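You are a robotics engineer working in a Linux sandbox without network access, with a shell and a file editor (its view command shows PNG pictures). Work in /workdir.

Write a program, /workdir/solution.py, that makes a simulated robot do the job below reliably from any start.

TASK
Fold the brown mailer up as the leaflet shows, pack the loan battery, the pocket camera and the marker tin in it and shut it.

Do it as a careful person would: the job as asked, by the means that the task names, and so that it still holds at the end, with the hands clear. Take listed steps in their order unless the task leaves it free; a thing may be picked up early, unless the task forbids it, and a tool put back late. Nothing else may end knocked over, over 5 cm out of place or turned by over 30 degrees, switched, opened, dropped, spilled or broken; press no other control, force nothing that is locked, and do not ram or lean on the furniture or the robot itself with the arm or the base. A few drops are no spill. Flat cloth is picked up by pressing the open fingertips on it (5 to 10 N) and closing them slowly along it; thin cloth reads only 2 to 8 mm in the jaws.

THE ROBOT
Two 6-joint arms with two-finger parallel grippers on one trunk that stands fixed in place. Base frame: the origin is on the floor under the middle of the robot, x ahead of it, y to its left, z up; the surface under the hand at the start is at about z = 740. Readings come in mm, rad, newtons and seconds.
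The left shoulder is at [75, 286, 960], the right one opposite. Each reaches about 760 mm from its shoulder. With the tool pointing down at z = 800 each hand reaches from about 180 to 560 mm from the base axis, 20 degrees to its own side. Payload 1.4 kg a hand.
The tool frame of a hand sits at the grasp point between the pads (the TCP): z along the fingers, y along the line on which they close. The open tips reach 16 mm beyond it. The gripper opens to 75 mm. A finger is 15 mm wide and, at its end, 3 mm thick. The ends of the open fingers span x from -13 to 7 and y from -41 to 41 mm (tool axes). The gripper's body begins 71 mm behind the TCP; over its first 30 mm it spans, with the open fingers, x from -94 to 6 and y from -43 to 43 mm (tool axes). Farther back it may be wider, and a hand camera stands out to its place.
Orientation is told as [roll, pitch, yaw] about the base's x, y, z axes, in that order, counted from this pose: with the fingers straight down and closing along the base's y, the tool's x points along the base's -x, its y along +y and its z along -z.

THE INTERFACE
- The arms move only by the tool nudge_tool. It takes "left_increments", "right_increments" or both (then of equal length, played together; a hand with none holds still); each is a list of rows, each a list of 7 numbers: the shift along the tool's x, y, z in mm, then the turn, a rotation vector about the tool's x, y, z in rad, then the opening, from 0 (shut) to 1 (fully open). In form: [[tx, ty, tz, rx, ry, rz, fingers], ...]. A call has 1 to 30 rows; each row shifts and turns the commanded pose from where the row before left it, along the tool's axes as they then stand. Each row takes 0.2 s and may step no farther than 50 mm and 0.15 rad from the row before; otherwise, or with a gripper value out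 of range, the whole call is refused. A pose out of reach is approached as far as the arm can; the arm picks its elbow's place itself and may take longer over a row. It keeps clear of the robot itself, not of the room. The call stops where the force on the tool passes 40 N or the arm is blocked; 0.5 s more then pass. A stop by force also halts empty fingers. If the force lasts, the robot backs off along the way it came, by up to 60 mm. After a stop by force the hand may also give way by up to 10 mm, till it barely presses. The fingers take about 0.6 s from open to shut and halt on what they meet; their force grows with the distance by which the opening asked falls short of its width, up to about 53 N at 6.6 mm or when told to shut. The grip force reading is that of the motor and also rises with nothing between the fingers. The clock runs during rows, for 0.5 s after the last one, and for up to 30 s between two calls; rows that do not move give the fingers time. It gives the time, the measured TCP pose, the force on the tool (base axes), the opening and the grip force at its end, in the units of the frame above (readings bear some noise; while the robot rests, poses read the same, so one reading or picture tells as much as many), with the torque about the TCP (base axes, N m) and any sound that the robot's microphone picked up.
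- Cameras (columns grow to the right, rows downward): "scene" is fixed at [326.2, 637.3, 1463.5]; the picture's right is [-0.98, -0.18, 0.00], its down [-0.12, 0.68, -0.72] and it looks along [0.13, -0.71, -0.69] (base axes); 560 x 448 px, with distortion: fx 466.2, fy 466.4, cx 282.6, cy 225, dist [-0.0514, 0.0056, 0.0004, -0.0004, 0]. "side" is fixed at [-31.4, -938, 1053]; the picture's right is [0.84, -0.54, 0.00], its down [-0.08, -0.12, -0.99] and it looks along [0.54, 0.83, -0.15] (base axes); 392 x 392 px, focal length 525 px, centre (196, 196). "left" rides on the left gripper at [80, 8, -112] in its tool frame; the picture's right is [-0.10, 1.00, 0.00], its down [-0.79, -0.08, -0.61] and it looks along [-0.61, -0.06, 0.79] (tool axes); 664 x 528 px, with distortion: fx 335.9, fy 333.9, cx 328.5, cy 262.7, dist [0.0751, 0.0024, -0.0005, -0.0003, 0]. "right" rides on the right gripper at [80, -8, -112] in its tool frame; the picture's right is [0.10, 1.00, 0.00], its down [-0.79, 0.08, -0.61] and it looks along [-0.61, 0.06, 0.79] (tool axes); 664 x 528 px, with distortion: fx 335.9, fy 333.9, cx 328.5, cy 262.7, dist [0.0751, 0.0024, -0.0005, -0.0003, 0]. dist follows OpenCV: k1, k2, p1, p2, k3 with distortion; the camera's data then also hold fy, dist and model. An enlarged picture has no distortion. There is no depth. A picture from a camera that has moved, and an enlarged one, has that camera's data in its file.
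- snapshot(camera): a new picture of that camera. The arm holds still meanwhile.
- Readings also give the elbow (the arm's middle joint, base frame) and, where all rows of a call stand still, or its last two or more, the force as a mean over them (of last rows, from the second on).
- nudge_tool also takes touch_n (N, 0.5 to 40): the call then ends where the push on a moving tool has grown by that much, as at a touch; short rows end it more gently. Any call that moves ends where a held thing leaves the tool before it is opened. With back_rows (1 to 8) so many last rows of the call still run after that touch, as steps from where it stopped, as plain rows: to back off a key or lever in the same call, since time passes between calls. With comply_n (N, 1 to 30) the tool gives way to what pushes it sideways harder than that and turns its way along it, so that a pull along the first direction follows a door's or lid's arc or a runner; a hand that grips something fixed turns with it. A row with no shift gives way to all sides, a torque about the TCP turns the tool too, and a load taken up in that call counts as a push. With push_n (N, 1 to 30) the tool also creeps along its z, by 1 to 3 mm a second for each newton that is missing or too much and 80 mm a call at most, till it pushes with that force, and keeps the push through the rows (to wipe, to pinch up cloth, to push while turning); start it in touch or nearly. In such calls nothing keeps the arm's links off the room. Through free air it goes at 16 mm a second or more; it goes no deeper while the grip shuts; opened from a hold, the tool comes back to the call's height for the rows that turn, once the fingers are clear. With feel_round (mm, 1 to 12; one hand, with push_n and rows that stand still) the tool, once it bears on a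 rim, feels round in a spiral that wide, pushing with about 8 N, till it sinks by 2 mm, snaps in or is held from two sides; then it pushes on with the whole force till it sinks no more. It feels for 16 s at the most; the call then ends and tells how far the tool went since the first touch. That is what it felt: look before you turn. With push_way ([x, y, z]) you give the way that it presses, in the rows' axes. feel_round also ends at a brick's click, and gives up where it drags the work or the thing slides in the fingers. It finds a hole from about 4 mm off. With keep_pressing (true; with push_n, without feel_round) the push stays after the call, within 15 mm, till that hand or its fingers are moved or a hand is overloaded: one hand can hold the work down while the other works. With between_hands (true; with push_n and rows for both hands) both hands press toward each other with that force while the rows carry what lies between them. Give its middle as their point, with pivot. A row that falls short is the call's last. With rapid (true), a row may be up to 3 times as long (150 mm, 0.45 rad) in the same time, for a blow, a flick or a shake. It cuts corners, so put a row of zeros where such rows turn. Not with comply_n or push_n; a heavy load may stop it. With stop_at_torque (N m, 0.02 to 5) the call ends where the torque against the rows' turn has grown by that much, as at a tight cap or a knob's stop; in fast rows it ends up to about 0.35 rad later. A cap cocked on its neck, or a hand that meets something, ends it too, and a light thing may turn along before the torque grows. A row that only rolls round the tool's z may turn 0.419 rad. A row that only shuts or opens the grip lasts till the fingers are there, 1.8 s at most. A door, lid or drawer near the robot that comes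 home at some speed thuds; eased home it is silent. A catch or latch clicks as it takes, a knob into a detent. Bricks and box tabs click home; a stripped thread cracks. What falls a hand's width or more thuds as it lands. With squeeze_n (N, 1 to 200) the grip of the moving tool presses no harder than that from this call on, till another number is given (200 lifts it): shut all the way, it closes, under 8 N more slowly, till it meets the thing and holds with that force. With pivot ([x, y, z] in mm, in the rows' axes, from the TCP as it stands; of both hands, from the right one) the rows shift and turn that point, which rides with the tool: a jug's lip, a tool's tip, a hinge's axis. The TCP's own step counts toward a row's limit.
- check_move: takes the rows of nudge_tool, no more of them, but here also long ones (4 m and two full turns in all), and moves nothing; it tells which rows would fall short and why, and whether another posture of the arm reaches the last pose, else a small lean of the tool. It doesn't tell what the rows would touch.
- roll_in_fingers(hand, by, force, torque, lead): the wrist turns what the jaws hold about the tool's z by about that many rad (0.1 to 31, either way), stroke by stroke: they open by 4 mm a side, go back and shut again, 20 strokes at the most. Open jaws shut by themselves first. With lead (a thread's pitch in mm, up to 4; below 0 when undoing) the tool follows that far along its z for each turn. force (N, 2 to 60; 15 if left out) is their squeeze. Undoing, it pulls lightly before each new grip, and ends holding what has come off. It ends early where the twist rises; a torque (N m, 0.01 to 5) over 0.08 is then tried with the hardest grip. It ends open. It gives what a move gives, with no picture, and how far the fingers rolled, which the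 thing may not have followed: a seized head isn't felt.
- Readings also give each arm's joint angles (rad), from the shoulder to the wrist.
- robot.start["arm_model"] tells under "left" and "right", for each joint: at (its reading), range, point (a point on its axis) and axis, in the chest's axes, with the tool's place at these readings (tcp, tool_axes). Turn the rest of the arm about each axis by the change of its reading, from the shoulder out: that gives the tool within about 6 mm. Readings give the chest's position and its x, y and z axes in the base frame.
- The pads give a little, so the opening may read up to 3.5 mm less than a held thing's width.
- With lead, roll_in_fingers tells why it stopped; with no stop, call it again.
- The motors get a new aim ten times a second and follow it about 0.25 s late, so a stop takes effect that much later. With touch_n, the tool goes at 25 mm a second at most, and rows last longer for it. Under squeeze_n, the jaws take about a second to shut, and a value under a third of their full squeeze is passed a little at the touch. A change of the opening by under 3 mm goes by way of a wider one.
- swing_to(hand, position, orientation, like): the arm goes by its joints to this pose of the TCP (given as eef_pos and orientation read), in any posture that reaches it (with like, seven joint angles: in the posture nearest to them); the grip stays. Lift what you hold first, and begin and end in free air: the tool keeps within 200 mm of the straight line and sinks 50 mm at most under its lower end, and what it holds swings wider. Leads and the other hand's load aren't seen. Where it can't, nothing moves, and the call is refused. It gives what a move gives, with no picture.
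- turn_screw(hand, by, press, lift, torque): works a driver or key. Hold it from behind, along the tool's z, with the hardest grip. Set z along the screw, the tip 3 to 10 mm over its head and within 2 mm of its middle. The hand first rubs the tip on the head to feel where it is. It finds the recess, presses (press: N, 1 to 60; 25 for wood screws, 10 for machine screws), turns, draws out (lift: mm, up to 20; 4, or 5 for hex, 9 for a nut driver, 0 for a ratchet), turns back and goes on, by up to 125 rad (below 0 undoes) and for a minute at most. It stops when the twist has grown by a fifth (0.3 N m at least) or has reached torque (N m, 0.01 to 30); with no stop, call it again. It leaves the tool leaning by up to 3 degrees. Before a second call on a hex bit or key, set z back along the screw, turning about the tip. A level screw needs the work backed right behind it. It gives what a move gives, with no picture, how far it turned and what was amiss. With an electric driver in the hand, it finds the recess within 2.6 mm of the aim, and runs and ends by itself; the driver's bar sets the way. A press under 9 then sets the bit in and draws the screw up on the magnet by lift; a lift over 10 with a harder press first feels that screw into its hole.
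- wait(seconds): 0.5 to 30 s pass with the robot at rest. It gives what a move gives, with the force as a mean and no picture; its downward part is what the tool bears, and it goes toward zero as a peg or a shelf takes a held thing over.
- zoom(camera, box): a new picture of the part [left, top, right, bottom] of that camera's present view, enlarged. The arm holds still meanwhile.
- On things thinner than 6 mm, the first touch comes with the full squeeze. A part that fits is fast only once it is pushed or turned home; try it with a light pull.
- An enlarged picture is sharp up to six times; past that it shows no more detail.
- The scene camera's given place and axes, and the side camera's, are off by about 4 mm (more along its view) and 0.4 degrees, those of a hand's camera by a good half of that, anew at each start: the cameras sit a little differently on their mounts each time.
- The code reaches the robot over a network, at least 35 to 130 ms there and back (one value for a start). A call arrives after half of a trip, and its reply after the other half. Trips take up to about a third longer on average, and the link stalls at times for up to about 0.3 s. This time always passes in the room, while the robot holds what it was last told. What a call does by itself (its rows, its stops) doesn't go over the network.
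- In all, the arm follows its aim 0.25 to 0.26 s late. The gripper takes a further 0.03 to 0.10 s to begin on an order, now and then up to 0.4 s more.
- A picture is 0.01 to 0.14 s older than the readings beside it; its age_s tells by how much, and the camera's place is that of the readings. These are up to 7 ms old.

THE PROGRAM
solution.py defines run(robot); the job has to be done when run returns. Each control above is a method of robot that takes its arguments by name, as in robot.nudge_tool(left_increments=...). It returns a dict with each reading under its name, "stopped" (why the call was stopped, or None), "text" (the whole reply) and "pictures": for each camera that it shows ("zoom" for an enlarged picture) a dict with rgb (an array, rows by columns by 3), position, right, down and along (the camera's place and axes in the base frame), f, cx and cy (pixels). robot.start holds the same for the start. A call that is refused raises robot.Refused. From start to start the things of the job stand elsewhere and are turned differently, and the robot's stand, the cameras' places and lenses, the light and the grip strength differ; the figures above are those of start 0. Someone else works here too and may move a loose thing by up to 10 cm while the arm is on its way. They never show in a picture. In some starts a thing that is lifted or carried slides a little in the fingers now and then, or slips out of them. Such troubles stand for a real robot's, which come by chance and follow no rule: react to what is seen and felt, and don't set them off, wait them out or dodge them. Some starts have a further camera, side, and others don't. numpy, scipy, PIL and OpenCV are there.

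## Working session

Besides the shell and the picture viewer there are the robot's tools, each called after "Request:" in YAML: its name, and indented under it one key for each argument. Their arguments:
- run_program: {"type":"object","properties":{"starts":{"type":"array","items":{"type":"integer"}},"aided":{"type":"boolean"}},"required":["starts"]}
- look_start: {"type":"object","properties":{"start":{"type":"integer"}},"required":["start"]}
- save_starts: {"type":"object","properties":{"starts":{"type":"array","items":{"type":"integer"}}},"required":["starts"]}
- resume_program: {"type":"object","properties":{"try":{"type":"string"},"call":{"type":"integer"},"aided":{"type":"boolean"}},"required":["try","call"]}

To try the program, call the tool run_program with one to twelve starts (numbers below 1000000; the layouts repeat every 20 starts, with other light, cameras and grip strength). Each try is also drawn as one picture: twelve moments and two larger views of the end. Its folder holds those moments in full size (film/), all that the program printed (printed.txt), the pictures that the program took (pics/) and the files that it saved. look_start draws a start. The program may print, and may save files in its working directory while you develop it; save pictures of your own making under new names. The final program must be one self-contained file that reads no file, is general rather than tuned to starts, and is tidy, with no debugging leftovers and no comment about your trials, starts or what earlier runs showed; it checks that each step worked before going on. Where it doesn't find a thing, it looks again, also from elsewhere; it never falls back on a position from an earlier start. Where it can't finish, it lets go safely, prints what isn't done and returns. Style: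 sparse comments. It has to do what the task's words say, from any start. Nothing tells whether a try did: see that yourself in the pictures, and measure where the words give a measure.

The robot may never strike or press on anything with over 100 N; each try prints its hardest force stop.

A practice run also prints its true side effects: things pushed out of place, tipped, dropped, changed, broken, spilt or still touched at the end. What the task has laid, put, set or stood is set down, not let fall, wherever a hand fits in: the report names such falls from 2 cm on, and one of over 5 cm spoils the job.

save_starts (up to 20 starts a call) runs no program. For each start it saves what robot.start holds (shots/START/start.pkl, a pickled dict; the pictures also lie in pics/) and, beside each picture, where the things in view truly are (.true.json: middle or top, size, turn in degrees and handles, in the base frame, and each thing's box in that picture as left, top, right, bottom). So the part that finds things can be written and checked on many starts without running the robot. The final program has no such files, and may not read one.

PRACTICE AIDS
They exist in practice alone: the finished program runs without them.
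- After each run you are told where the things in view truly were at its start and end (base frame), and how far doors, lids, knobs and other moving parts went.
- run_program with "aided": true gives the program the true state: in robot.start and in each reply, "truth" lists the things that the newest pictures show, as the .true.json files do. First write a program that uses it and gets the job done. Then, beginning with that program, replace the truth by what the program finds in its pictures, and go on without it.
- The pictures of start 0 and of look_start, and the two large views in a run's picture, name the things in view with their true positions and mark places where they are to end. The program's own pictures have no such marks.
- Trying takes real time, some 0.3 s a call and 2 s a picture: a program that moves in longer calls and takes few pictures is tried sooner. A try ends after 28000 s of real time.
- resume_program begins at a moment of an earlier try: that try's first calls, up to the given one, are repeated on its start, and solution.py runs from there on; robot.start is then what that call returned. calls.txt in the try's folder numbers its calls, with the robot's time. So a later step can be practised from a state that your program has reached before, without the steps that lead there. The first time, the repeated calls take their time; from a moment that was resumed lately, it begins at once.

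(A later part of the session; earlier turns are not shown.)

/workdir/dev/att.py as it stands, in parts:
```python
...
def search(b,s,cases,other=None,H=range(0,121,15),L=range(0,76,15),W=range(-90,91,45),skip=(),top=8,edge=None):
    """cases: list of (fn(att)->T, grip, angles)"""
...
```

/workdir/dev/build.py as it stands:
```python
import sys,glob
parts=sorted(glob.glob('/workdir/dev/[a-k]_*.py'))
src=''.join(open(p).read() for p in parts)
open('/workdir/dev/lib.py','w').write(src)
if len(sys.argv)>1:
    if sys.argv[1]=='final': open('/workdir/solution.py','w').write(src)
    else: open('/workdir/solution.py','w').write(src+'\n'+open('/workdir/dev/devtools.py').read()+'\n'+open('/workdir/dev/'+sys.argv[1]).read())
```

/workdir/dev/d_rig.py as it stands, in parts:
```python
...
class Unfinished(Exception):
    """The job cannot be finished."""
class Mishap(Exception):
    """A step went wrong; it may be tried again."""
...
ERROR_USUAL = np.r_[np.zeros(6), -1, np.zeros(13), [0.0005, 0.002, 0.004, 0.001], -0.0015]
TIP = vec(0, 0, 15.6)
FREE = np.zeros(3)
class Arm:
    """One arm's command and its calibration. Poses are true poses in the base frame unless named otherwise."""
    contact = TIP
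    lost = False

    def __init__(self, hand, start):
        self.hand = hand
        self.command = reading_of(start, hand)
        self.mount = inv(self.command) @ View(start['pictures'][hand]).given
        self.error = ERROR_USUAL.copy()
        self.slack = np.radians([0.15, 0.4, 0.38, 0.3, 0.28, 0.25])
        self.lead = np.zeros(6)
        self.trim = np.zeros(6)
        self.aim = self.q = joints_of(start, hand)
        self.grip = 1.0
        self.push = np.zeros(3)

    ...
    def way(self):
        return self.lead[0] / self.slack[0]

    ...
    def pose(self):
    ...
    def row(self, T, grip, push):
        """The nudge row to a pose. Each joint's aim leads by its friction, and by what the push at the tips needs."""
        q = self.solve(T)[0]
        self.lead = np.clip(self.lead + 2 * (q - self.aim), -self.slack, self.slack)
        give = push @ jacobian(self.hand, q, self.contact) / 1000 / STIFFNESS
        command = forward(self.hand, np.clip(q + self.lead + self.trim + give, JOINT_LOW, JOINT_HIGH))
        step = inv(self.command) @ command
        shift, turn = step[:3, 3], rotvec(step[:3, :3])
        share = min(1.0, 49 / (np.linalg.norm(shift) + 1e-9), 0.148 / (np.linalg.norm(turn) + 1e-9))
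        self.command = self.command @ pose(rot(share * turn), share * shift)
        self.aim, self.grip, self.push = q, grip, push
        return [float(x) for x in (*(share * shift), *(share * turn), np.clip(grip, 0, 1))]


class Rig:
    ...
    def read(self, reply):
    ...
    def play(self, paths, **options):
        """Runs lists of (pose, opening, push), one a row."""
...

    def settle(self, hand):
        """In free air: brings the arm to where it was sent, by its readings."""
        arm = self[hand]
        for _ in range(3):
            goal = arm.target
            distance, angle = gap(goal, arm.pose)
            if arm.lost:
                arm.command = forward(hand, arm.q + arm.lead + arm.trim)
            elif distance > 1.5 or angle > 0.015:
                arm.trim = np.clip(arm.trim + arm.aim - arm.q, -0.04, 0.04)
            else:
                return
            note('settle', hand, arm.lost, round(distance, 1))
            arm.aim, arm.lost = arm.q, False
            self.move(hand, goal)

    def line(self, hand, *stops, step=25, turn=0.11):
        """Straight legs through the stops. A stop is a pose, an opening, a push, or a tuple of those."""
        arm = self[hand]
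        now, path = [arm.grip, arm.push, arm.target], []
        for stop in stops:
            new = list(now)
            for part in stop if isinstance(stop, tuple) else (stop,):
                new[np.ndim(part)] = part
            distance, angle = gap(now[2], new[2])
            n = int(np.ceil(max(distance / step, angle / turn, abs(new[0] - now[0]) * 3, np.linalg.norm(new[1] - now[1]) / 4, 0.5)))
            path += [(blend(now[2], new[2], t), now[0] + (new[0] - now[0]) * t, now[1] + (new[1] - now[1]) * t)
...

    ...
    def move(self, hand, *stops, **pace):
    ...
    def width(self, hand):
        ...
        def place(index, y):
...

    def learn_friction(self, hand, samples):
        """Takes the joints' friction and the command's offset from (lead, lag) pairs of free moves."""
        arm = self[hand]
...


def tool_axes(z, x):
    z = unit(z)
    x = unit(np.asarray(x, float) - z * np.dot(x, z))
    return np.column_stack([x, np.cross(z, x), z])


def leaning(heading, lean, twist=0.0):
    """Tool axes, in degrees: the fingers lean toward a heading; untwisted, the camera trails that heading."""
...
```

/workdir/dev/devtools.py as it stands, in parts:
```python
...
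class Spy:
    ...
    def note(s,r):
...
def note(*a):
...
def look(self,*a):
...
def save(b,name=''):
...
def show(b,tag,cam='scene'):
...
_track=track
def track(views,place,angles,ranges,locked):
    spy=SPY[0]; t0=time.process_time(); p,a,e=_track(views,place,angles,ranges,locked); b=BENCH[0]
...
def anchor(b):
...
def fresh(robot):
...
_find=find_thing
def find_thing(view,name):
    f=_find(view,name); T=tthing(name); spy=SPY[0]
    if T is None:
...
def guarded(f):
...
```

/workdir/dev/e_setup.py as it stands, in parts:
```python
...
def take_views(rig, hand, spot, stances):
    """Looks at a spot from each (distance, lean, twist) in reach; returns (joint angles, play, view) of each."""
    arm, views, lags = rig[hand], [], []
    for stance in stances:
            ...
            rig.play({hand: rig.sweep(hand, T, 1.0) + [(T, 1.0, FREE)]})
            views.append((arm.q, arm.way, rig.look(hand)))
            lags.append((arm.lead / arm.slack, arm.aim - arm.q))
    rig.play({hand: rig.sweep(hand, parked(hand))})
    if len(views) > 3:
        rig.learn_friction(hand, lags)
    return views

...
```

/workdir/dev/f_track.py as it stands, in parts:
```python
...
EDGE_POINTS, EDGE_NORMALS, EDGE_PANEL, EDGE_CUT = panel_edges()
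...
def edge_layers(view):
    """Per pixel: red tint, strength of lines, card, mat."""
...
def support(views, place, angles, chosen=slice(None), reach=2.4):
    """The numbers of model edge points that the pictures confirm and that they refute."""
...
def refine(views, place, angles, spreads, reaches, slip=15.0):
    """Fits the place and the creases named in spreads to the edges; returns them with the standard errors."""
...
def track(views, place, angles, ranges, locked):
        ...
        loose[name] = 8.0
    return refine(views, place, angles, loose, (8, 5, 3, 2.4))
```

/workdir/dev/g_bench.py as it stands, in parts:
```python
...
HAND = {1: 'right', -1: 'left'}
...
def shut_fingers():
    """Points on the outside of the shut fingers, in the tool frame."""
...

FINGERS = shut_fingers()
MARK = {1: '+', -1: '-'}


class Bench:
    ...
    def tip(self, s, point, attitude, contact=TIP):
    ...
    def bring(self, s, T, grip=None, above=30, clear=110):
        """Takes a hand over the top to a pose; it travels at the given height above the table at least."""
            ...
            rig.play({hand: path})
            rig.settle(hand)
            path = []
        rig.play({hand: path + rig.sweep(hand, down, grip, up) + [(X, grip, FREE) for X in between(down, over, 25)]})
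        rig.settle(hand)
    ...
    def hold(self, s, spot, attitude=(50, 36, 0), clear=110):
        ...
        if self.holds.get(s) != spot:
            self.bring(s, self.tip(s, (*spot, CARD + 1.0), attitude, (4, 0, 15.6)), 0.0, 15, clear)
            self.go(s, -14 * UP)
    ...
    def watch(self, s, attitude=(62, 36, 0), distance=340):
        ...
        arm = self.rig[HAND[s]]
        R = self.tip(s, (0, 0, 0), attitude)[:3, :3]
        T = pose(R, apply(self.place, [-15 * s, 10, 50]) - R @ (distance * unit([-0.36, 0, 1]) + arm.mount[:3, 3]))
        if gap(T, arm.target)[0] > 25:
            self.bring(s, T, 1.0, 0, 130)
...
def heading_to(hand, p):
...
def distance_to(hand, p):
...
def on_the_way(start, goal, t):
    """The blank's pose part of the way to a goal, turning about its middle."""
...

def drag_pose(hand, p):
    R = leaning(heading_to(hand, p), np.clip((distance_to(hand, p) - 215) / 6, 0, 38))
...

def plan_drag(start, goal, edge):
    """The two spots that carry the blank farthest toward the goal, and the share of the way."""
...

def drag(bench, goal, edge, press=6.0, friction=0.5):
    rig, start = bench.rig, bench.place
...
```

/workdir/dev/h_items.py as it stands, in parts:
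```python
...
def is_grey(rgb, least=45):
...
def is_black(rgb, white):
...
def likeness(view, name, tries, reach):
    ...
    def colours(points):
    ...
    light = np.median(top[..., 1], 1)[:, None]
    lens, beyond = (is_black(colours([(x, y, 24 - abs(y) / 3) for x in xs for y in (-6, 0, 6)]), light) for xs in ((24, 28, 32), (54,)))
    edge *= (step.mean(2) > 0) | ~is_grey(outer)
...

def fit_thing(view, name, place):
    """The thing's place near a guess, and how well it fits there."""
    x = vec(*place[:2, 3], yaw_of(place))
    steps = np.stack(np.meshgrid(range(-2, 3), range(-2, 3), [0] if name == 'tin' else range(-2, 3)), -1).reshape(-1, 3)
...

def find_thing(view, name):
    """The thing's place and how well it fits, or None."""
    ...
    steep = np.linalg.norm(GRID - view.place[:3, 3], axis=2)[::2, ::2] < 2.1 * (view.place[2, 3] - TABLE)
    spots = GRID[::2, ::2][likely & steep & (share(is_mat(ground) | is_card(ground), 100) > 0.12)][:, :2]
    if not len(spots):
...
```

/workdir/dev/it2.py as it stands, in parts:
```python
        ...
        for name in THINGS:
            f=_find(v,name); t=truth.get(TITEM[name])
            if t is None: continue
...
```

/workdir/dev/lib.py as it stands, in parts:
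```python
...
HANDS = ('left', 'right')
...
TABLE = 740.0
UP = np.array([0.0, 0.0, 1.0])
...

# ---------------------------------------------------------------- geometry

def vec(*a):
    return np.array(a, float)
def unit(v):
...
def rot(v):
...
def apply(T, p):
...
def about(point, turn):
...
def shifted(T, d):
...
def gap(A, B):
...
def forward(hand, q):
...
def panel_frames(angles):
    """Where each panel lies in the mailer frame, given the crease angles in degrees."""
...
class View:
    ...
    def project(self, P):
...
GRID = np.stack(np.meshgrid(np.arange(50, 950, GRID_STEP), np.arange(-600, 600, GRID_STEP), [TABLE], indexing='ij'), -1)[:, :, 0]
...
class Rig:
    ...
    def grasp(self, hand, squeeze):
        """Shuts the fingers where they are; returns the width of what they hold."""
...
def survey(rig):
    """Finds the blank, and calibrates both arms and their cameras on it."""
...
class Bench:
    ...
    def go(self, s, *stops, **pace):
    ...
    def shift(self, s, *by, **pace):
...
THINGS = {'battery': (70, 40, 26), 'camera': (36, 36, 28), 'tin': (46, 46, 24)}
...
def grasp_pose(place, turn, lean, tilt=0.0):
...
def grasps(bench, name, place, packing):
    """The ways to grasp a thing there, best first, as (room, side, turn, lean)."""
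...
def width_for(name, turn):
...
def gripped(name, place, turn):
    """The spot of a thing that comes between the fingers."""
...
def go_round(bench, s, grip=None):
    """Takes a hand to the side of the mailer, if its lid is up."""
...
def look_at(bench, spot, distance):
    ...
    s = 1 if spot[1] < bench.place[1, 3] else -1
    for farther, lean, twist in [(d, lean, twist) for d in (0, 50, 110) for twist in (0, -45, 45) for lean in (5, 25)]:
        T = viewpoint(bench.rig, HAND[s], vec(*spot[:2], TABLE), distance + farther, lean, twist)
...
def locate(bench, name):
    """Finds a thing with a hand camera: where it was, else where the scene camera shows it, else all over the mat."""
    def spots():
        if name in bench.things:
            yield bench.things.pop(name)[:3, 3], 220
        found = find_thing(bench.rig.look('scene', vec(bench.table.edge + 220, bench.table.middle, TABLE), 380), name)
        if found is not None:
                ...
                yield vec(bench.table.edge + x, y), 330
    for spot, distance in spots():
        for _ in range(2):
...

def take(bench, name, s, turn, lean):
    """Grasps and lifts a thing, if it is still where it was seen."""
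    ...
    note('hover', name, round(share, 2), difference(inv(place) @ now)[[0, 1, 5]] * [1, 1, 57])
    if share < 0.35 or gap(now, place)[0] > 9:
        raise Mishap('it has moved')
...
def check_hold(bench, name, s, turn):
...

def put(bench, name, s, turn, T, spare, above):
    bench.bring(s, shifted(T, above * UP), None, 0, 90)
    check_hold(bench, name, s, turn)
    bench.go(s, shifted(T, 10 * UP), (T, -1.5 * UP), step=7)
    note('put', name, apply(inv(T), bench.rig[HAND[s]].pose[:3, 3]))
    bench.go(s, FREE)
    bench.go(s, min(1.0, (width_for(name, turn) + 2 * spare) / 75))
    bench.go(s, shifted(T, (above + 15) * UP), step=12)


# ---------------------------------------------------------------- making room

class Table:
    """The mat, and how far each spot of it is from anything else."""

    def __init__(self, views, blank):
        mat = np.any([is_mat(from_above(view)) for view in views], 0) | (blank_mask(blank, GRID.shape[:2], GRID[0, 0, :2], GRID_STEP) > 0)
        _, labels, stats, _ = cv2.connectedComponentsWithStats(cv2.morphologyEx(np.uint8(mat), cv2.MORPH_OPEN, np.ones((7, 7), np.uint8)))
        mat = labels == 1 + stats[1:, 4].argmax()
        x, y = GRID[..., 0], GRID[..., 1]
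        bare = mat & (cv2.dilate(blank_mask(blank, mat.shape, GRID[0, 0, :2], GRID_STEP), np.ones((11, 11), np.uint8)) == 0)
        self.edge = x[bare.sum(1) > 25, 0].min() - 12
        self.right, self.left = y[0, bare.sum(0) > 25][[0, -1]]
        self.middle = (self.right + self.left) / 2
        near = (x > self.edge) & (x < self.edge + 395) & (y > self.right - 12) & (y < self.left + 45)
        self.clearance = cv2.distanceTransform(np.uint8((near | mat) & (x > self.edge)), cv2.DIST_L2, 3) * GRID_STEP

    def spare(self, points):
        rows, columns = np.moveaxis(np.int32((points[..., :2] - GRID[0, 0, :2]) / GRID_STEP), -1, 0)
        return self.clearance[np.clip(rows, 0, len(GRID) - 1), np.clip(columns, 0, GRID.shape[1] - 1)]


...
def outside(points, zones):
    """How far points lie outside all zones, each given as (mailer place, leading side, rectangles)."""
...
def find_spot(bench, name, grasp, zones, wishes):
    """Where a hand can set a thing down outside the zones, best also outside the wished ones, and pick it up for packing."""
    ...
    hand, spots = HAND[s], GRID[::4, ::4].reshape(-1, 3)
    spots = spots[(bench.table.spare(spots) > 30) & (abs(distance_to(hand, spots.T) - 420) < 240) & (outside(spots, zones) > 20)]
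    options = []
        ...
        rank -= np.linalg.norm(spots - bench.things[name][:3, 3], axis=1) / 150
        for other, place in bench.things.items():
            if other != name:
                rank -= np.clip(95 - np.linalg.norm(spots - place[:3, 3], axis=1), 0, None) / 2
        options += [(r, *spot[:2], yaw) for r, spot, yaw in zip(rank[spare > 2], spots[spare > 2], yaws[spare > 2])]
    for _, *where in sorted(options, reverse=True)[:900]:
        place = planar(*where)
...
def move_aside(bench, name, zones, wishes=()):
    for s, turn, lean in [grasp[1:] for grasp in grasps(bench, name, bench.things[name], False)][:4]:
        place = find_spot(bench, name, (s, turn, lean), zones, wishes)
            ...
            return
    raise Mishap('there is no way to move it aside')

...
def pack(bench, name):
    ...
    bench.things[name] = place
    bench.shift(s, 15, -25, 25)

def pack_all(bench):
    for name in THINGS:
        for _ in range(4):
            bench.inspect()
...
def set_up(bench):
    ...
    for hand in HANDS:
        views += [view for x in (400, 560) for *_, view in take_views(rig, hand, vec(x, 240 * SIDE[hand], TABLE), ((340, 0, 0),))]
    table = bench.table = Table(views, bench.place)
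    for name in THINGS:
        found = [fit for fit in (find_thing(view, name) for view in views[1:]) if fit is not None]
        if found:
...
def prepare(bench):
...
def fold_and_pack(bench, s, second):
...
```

```bash
cd /workdir/dev && cat > ed1.py <<'EOF'
import re
def sub(f,a,b,count=1):
    s=open(f).read()
    assert a in s,(f,a)
    open(f,'w').write(s.replace(a,b,count))
def between(f,a,b,new):
    s=open(f).read(); i=s.index(a); j=s.index(b,i) if b else len(s)
    open(f,'w').write(s[:i]+new+s[j:])
EOF
cat > e_1.py <<'EOF'
from ed1 import *
f='d_rig.py'
sub(f,"np.radians([0.15, 0.4, 0.38, 0.3, 0.28, 0.25])","SLACK")
sub(f,"        self.slack = SLACK\n","")
sub(f,"TIP = vec(","SLACK = np.radians([0.15, 0.32, 0.3, 0.24, 0.22, 0.21])\nTIP = vec(")
sub(f,"self.slack[0]","SLACK[0]")
sub(f,"-self.slack, self.slack","-SLACK, SLACK")
sub(f,"    lost = False\n","    lost = False\n    trims = 0\n")
between(f,"    def settle(","    def line(",'''    def settle(self, hand):
        """In free air: brings the arm to where it was sent, and trims its command by what the readings show."""
        arm = self[hand]
        for _ in range(4):
            goal = arm.target
            distance = gap(goal, arm.pose)[0]
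            loaded = arm.grip == 0 and self.width(hand) > 10
            if not arm.lost and distance < (12 if loaded else 6):
                if not loaded:
                    arm.trim = arm.trim + (arm.aim - arm.q) * max(0.15, 1 / (arm.trims + 2))
                    arm.trims += 1
                return
            note('settle', hand, arm.lost, round(distance, 1))
            arm.command = forward(hand, arm.q + arm.lead + arm.trim)
            arm.aim, arm.lost, arm.trims = arm.q, False, 0
            self.move(hand, goal)
        if gap(arm.target, arm.pose)[0] > 15:
            raise Mishap('the arm does not get there')

''')
between(f,"\n    def learn_friction(","\n\ndef tool_axes","")
f='e_setup.py'
sub(f,"arm, views, lags = rig[hand], [], []","arm, views = rig[hand], []")
sub(f,"            views.append((arm.q, arm.way, rig.look(hand)))\n            lags.append((arm.lead / arm.slack, arm.aim - arm.q))\n","            rig.settle(hand)\n            views.append((arm.q, arm.way, rig.look(hand)))\n")
sub(f,"    if len(views) > 3:\n        rig.learn_friction(hand, lags)\n","")

f='f_track.py'
sub(f,"def track(views",'''def search(views, place, angles):
    """The place near a poor guess at which the most of the mailer falls on card."""
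    points = np.vstack([apply(F, EDGE_POINTS[EDGE_PANEL == i][::4] - 4 * EDGE_NORMALS[EDGE_PANEL == i][::4])
                        for i, F in enumerate(panel_frames(angles).values())])
    shifts = np.stack(np.meshgrid(*[np.arange(-120, 121, 8.0)] * 2, [0]), -1).reshape(-1, 3)
    maps = [edge_layers(view)[..., 2] - 2 * edge_layers(view)[..., 3] for view in views]
    best = (-np.inf, place)
    for yaw in np.radians(np.arange(-60, 61, 5)):
        turned = about(apply(place, points.mean(0)), yaw * UP) @ place
        P = apply(turned, points) + shifts[:, None]
        scores = sum(cv2.remap(m, np.float32(view.project(P)), None, cv2.INTER_NEAREST).mean(1) for m, view in zip(maps, views))
        scores = scores - np.linalg.norm(shifts, axis=1) / 2000 - abs(yaw) / 20
        best = max(best, (scores.max(), shifted(turned, shifts[scores.argmax()])), key=lambda x: x[0])
    return best[1]


def follow(views''')
sub(f,"    return refine(views, place, angles, loose, (8, 5, 3, 2.4))\n",'''    return refine(views, place, angles, loose, (8, 5, 3, 2.4))


def track(views, place, angles, ranges, locked):
    """Follows the mailer from where it was; looks for it farther off if the pictures do not bear that out."""
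    fit = follow(views, place, angles, ranges, locked)
    confirmed, refuted = support(views, *fit[:2])
    note('support', confirmed, refuted)
    if confirmed < 30 + 1.5 * refuted:
        other = follow(views, search(views, place, angles), angles, ranges, locked)
        note('searched', *support(views, *other[:2]))
        if np.dot(support(views, *other[:2]), (1, -0.7)) > confirmed - 0.7 * refuted + 10:
            return other
    return fit
''')

f='g_bench.py'
between(f,"        R = self.tip(s, (0, 0, 0), attitude)[:3, :3]\n","        if gap(T, arm.target)",'''        R = leaning(s * attitude[0], *attitude[1:])
        T = pose(R, self.place[:3, 3] + [10, 15 * s, 50] - R @ (distance * unit([-0.36, 0, 1]) + arm.mount[:3, 3]))
''')
between(f,"def drag_pose(","def plan_drag(",'''def drag_lean(hand, p):
    return np.interp(distance_to(hand, p), (240, 330, 420, 575), (-12, 0, 0, 38))


def drag_pose(hand, p):
    R = leaning(heading_to(hand, p), drag_lean(hand, p))
    return pose(R, p - R @ PAD)


def drag_room(left, right, edge):
    """How much room two pressing fingertips have to spare, in mm."""
    spare = [left[1] - right[1] - 130, np.linalg.norm(left - right) - 220]
    for hand, p in zip(HANDS, (left, right)):
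        ahead, aside = way(heading_to(hand, p))
        camera = p[0] - way(drag_lean(hand, p)) @ (106, 155) * ahead - 24 * abs(aside)
        spare += [p[0] - edge - 25, 575 - distance_to(hand, p), distance_to(hand, p) - 235, p[0] - 235, camera - 172]
    return min(spare)


''')
between(f,"def drag(bench",None,'''def drag(bench, goal, edge, press=4.5, friction=0.75):
    """Presses two fingertips on the blank and slides it toward the goal; they slip a little, so they aim beyond it."""
    rig, start = bench.rig, bench.place
    goal = on_the_way(start, goal, 1.08)
    spots, share = plan_drag(start, goal, edge)
    if not share:
        raise Unfinished('the blank cannot be reached with both hands')

    def tracks(count):
        return np.array([[apply(on_the_way(start, goal, t), spot) for t in np.linspace(0, share, count)] for spot in spots])
    points = tracks(int(np.linalg.norm(np.diff(tracks(41), axis=1), axis=2).sum(1).max() / 14) + 3)
    steps = np.diff(points, axis=1)
    pushes = steps / np.maximum(np.linalg.norm(steps, axis=2), 2)[..., None] * friction * press - press * UP
    first = {hand: drag_pose(hand, p) for hand, p in zip(HANDS, points[:, 0])}
    for s, hand in HAND.items():
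        bench.bring(s, shifted(first[hand], 60 * UP), 0.0, 0)
    rig.play({hand: rig.line(hand, shifted(first[hand], 15 * UP), first[hand], -press * UP, step=14) for hand in HANDS})
    try:
        for i in range(0, steps.shape[1], 10):
            rig.play({hand: [(drag_pose(hand, p), 0.0, f) for p, f in zip(P[i + 1:i + 11], F[i:i + 10])]
                      for hand, P, F in zip(HANDS, points, pushes)})
            if max(gap(rig[hand].pose, rig[hand].target)[0] for hand in HANDS) > 25:
                break
    finally:
        ends = np.array([apply(rig[hand].pose, PAD) for hand in HANDS])
        done = np.linalg.norm(points - ends[:, None], axis=2).sum(0).argmin() / steps.shape[1]
        bench.place = on_the_way(start, goal, 0.9 * share * done)
        note('drag', spots, share, done, ends - points[:, -1])
    lifted = {hand: shifted(drag_pose(hand, vec(*p[:2], TABLE)), 70 * UP) for hand, p in zip(HANDS, ends)}
    rig.play({hand: rig.line(hand, (shifted(lifted[hand], -66 * UP), FREE), lifted[hand]) for hand in HANDS})
''')
s=open(f).read().replace("(4, 0, 15.6)","PAD"); open(f,'w').write(s)
sub(f,"FINGERS = shut_fingers()\n","FINGERS = shut_fingers()\nPAD = vec(4, 0, 15.6)\n")

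f='h_items.py'
between(f,"    lens, beyond = (is_black","\n\ndef fit_thing",'''    barrel = np.array([(x, y, 24 - abs(y) / 3) for x in (24, 28, 32) for y in (-6, 0, 6)])
    lens, *others = (is_black(colours(barrel @ rot(k * np.pi / 2 * UP).T), light).mean(1) for k in range(4))
    toward = ((view.place[:3, 3] - at)[:, None] * turns[:, :2]).sum(2) / (view.place[2, 3] - TABLE)
    stray = np.max(np.array(others) * (np.array([toward[:, 1], -toward[:, 0], -toward[:, 1]]) < 0.15), 0)
    beyond = is_black(colours([(54, y, 24) for y in (-6, 0, 6)]), light).mean(1)
    edge *= (step.mean(2) > 0) | ~is_grey(outer)
    return edge.mean(1) * is_grey(top, 85).mean(1) * (0.5 + 0.5 * lens) * (1 - 0.3 * beyond) * (1 - 0.15 * stray)
''')
sub(f,"def find_thing(view, name):","def find_thing(view, name, edge):")
sub(f,"[likely & steep & (","[likely & steep & (GRID[::2, ::2, 0] > edge + 10) & (")
EOF
python3 e_1.py && python3 build.py && sed -i "s/f=_find(v,name);/f=_find(v,name,EDGE[int(r.split('s')[1])%20]);/; 2a EDGE={s:e for e,ss in {195:(3,9,13,15,16),245:(0,4,5,7,14,18),295:(1,6,8,10,11,12,17),345:(2,19)}.items() for s in ss}" it2.py && sed -i 's/def find_thing(view,name):/def find_thing(view,name,edge):/; s/f=_find(view,name);/f=_find(view,name,edge);/' devtools.py && python3 it2.py 54 2
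```

```text
Traceback (most recent call last):
  File "/workdir/dev/it2.py", line 1, in <module>
    exec(open('/workdir/dev/off.py').read().replace("exec(open('/workdir/dev/lib.py').read())","exec(open('/workdir/dev/lib.py').read().replace('best[1] > 0.72','best[1] > 0.2'))"))
    ~~~~^^^^^^^^^^^^^^^^^^^^^^^^^^^^^^^^^^^^^^^^^^^^^^^^^^^^^^^^^^^^^^^^^^^^^^^^^^^^^^^^^^^^^^^^^^^^^^^^^^^^^^^^^^^^^^^^^^^^^^^^^^^^^^^^^^^^^^^^^^^^^^^^^^^^^^^^^^^^^^^^^^^^^^^^^^^^^
  File "<string>", line 2, in <module>
  File "<string>", line 631, in <module>
  File "/workdir/dev/ed1.py", line 4, in sub
    assert a in s,(f,a)
           ^^^^^^
AssertionError: ('d_rig.py', 'np.radians([0.15, 0.4, 0.38, 0.3, 0.28, 0.25])')
```

View /workdir/pics/m.png

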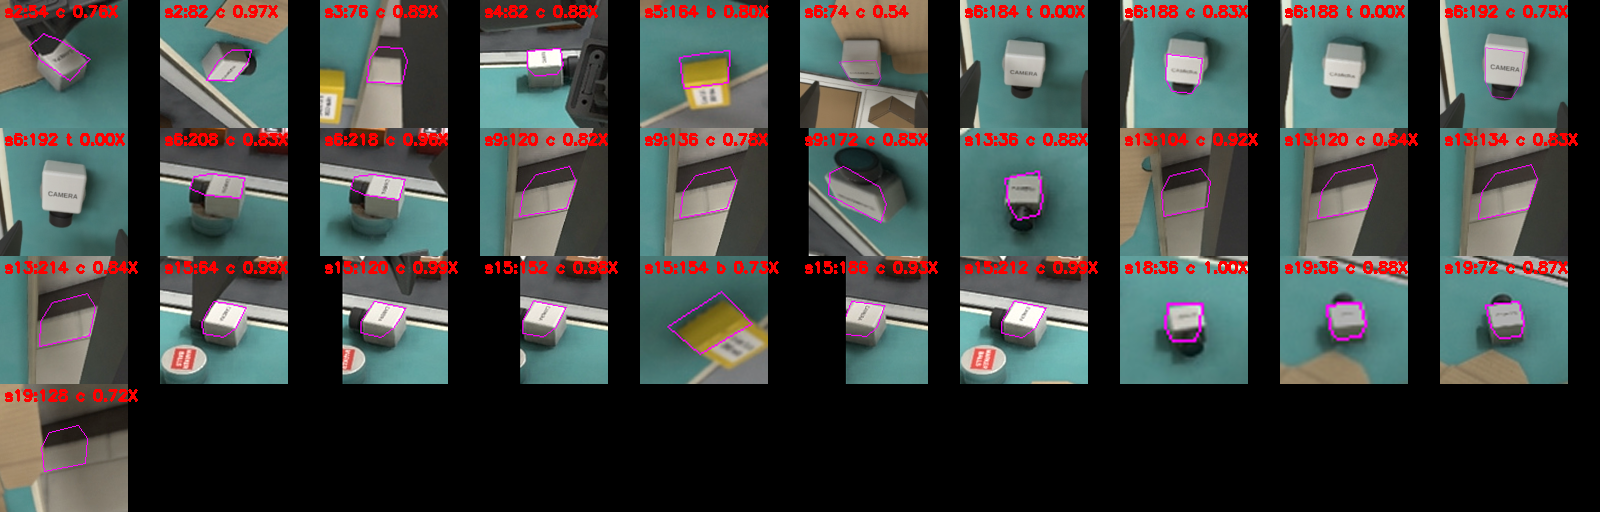

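```bash
cd /workdir/dev && mv e_1.py old/p1.py && git status 2>/dev/null | head -1; python3 build.py && python3 it2.py 54 2
```

```text
battery 0 vis 35.0 found 41 good scores [0.7  0.89 0.94] bad top [0.57 0.57 0.57 0.59 0.73 0.8 ] near err [[2.715443909417279, 5.404520269659946], [0.41491204820950145, 0.9782601586095012]]
battery 1 vis 26.0 found 18 good scores [0.7  0.76 0.82] bad top [0.   0.   0.48 0.52 0.59 0.61] near err 
camera 0 vis 35.0 found 40 good scores [0.71 0.86 1.  ] bad top [0.66 0.67 0.75 0.82 0.83 0.94] near err [[2.4493753382927137, 4.315521503855179], [0.857133636634735, 6.2381582569275045]]
camera 1 vis 31.0 found 24 good scores [0.83 0.88 0.96] bad top [0.84 0.85 0.86 0.88 0.94 1.  ] near err 
tin 0 vis 40.0 found 46 good scores [0.57 0.99 1.  ] bad top [0.   0.   0.   0.   0.28 0.54] near err [[2.427052312708331, 4.448892310169592], [0.0, 0.0]]
tin 1 vis 37.0 found 33 good scores [0.64 0.96 1.  ] bad top [0.   0.   0.   0.   0.36 0.41] near err 
651 61.877171631 20
```

View /workdir/pics/m.png

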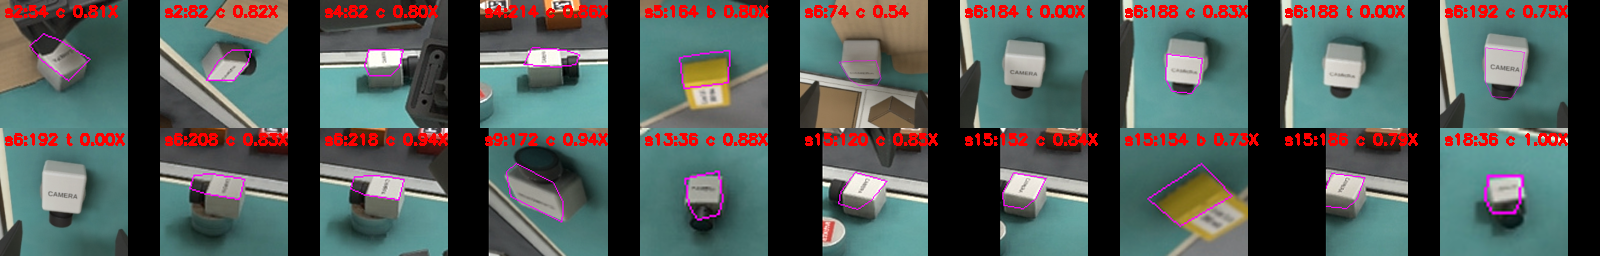

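```bash
cd /workdir/dev && cat > p2.py <<'EOF'
from ed1 import *
f='h_items.py'
sub(f,"for twist in (0, -45, 45) for lean in (5, 25)]","for twist in (0, -45, 45) for lean in (-15, 5, 25)]")
between(f,"        found = find_thing(bench.rig.look('scene'","    for spot, distance in spots",'''        found = find_thing(bench.rig.look('scene', vec(table.edge + 220, table.middle, TABLE), 380), name, table.edge)
        if found is not None:
            yield found[0][:3, 3], 220
        for y in (table.right + 70, table.left - 70, table.middle):
            for x in (90, 260, 420):
                yield vec(table.edge + x, y), 330
''')
sub(f,'all over the mat."""\n','all over the mat."""\n    table = bench.table\n\n')
sub(f,"find_thing(view, name)\n","find_thing(view, name, table.edge)\n")
sub(f,"share < 0.35","share < 0.45")
between(f,"def put(","\n\n# ------",'''def put(bench, name, s, turn, T, spare, above):
    bench.bring(s, shifted(T, above * UP), None, 0, 90)
    check_hold(bench, name, s, turn)
    bench.go(s, shifted(T, 10 * UP), (T, -1.5 * UP), step=7)
    note('put', name, bench.rig[HAND[s]].pose[:3, 3] - T[:3, 3])
    if gap(T, bench.rig[HAND[s]].pose)[0] > 14:
        bench.go(s, FREE, shifted(T, above * UP))
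        raise Mishap('something is in the way')
    bench.go(s, FREE)
    bench.go(s, min(1.0, (width_for(name, turn) + 2 * spare) / 75))
    bench.go(s, shifted(T, (above + 15) * UP), step=12)


def carry(bench, name, grasp, place, into_box=False, tilt=0.0):
    """Takes a thing to a place; where that fails with the thing in the hand, it is put back."""
    s, turn, lean = grasp
    try:
        take(bench, name, s, turn, lean)
        if into_box:
            go_round(bench, s)
        put(bench, name, s, turn, grasp_pose(gripped(name, place, turn), turn, lean, tilt), *((2.2, 62) if into_box else (7, 35)))
    except Mishap:
        if bench.rig[HAND[s]].grip == 0 and bench.rig.width(HAND[s]) > 15:
            T = grasp_pose(gripped(name, bench.things[name], turn), turn, lean)
            if into_box:
                go_round(bench, s)
            bench.bring(s, T, None, 35, 90)
            bench.go(s, 1.0)
        raise
    bench.things[name] = place
''')
sub(f,"& (outside(spots, zones) > 20)]","& (s * spots[:, 1] < 60)]\n    spots = spots[outside(spots, zones) > 20]\n    others = [place[:3, 3] for other, place in bench.things.items() if other != name]\n    apart = cdist(spots, others + [np.zeros(3)]).min(1)")
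between(f,"        for other, place in bench.things.items():\n            if other != name:","    for _, *where",'''        rank -= np.clip(100 - apart, 0, None) / 2
        free = (spare > 2) & (apart > 78)
        options += [(r, *spot[:2], yaw) for r, spot, yaw in zip(rank[free], spots[free], yaws[free])]
''')
between(f,"    for s, turn, lean in [grasp[1:]","    raise Mishap('there is no way",'''    for _, *grasp in grasps(bench, name, bench.things[name], False)[:4]:
        place = find_spot(bench, name, grasp, zones, wishes)
        if place is not None:
            return carry(bench, name, grasp, place)
''')
f='k_job.py'
between(f,"    take(bench, name, s, turn, lean)","    bench.shift(s, 15, -25","    carry(bench, name, (s, turn, lean), place, True, -4 * side * (u > 20))\n")
sub(f,"(400, 560)","(380, 600)")
between(f,"        found = [fit for fit in","    for name in THINGS:\n        if name not in",'''        fits = [(fit, view) for view in views[1:] for fit in [find_thing(view, name, table.edge)] if fit is not None]
        if fits:
            bench.things[name] = max(fits, key=lambda x: x[0][1] - gap(x[0][0], x[1].place)[0] / 1500)[0][0]
''')
EOF
python3 p2.py && cat > x11.py <<'EOF'
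def run(robot):
    def job():
        spy=fresh(robot); rig=Rig(spy); b=Bench(rig,survey(rig)); anchor(b)
        s,second=prepare(b); b.lead,b.second=s,second; save(b,'prepared'); show(b,'prepared')
        fold_and_pack(b,s,second)
    guarded(job)
EOF
python3 build.py x11.py && python3 -m pyflakes lib.py 2>&1 | grep -v "'note'\|'show'\|'anchor'" | head
```

```text
python3.13: No module named pyflakes
```

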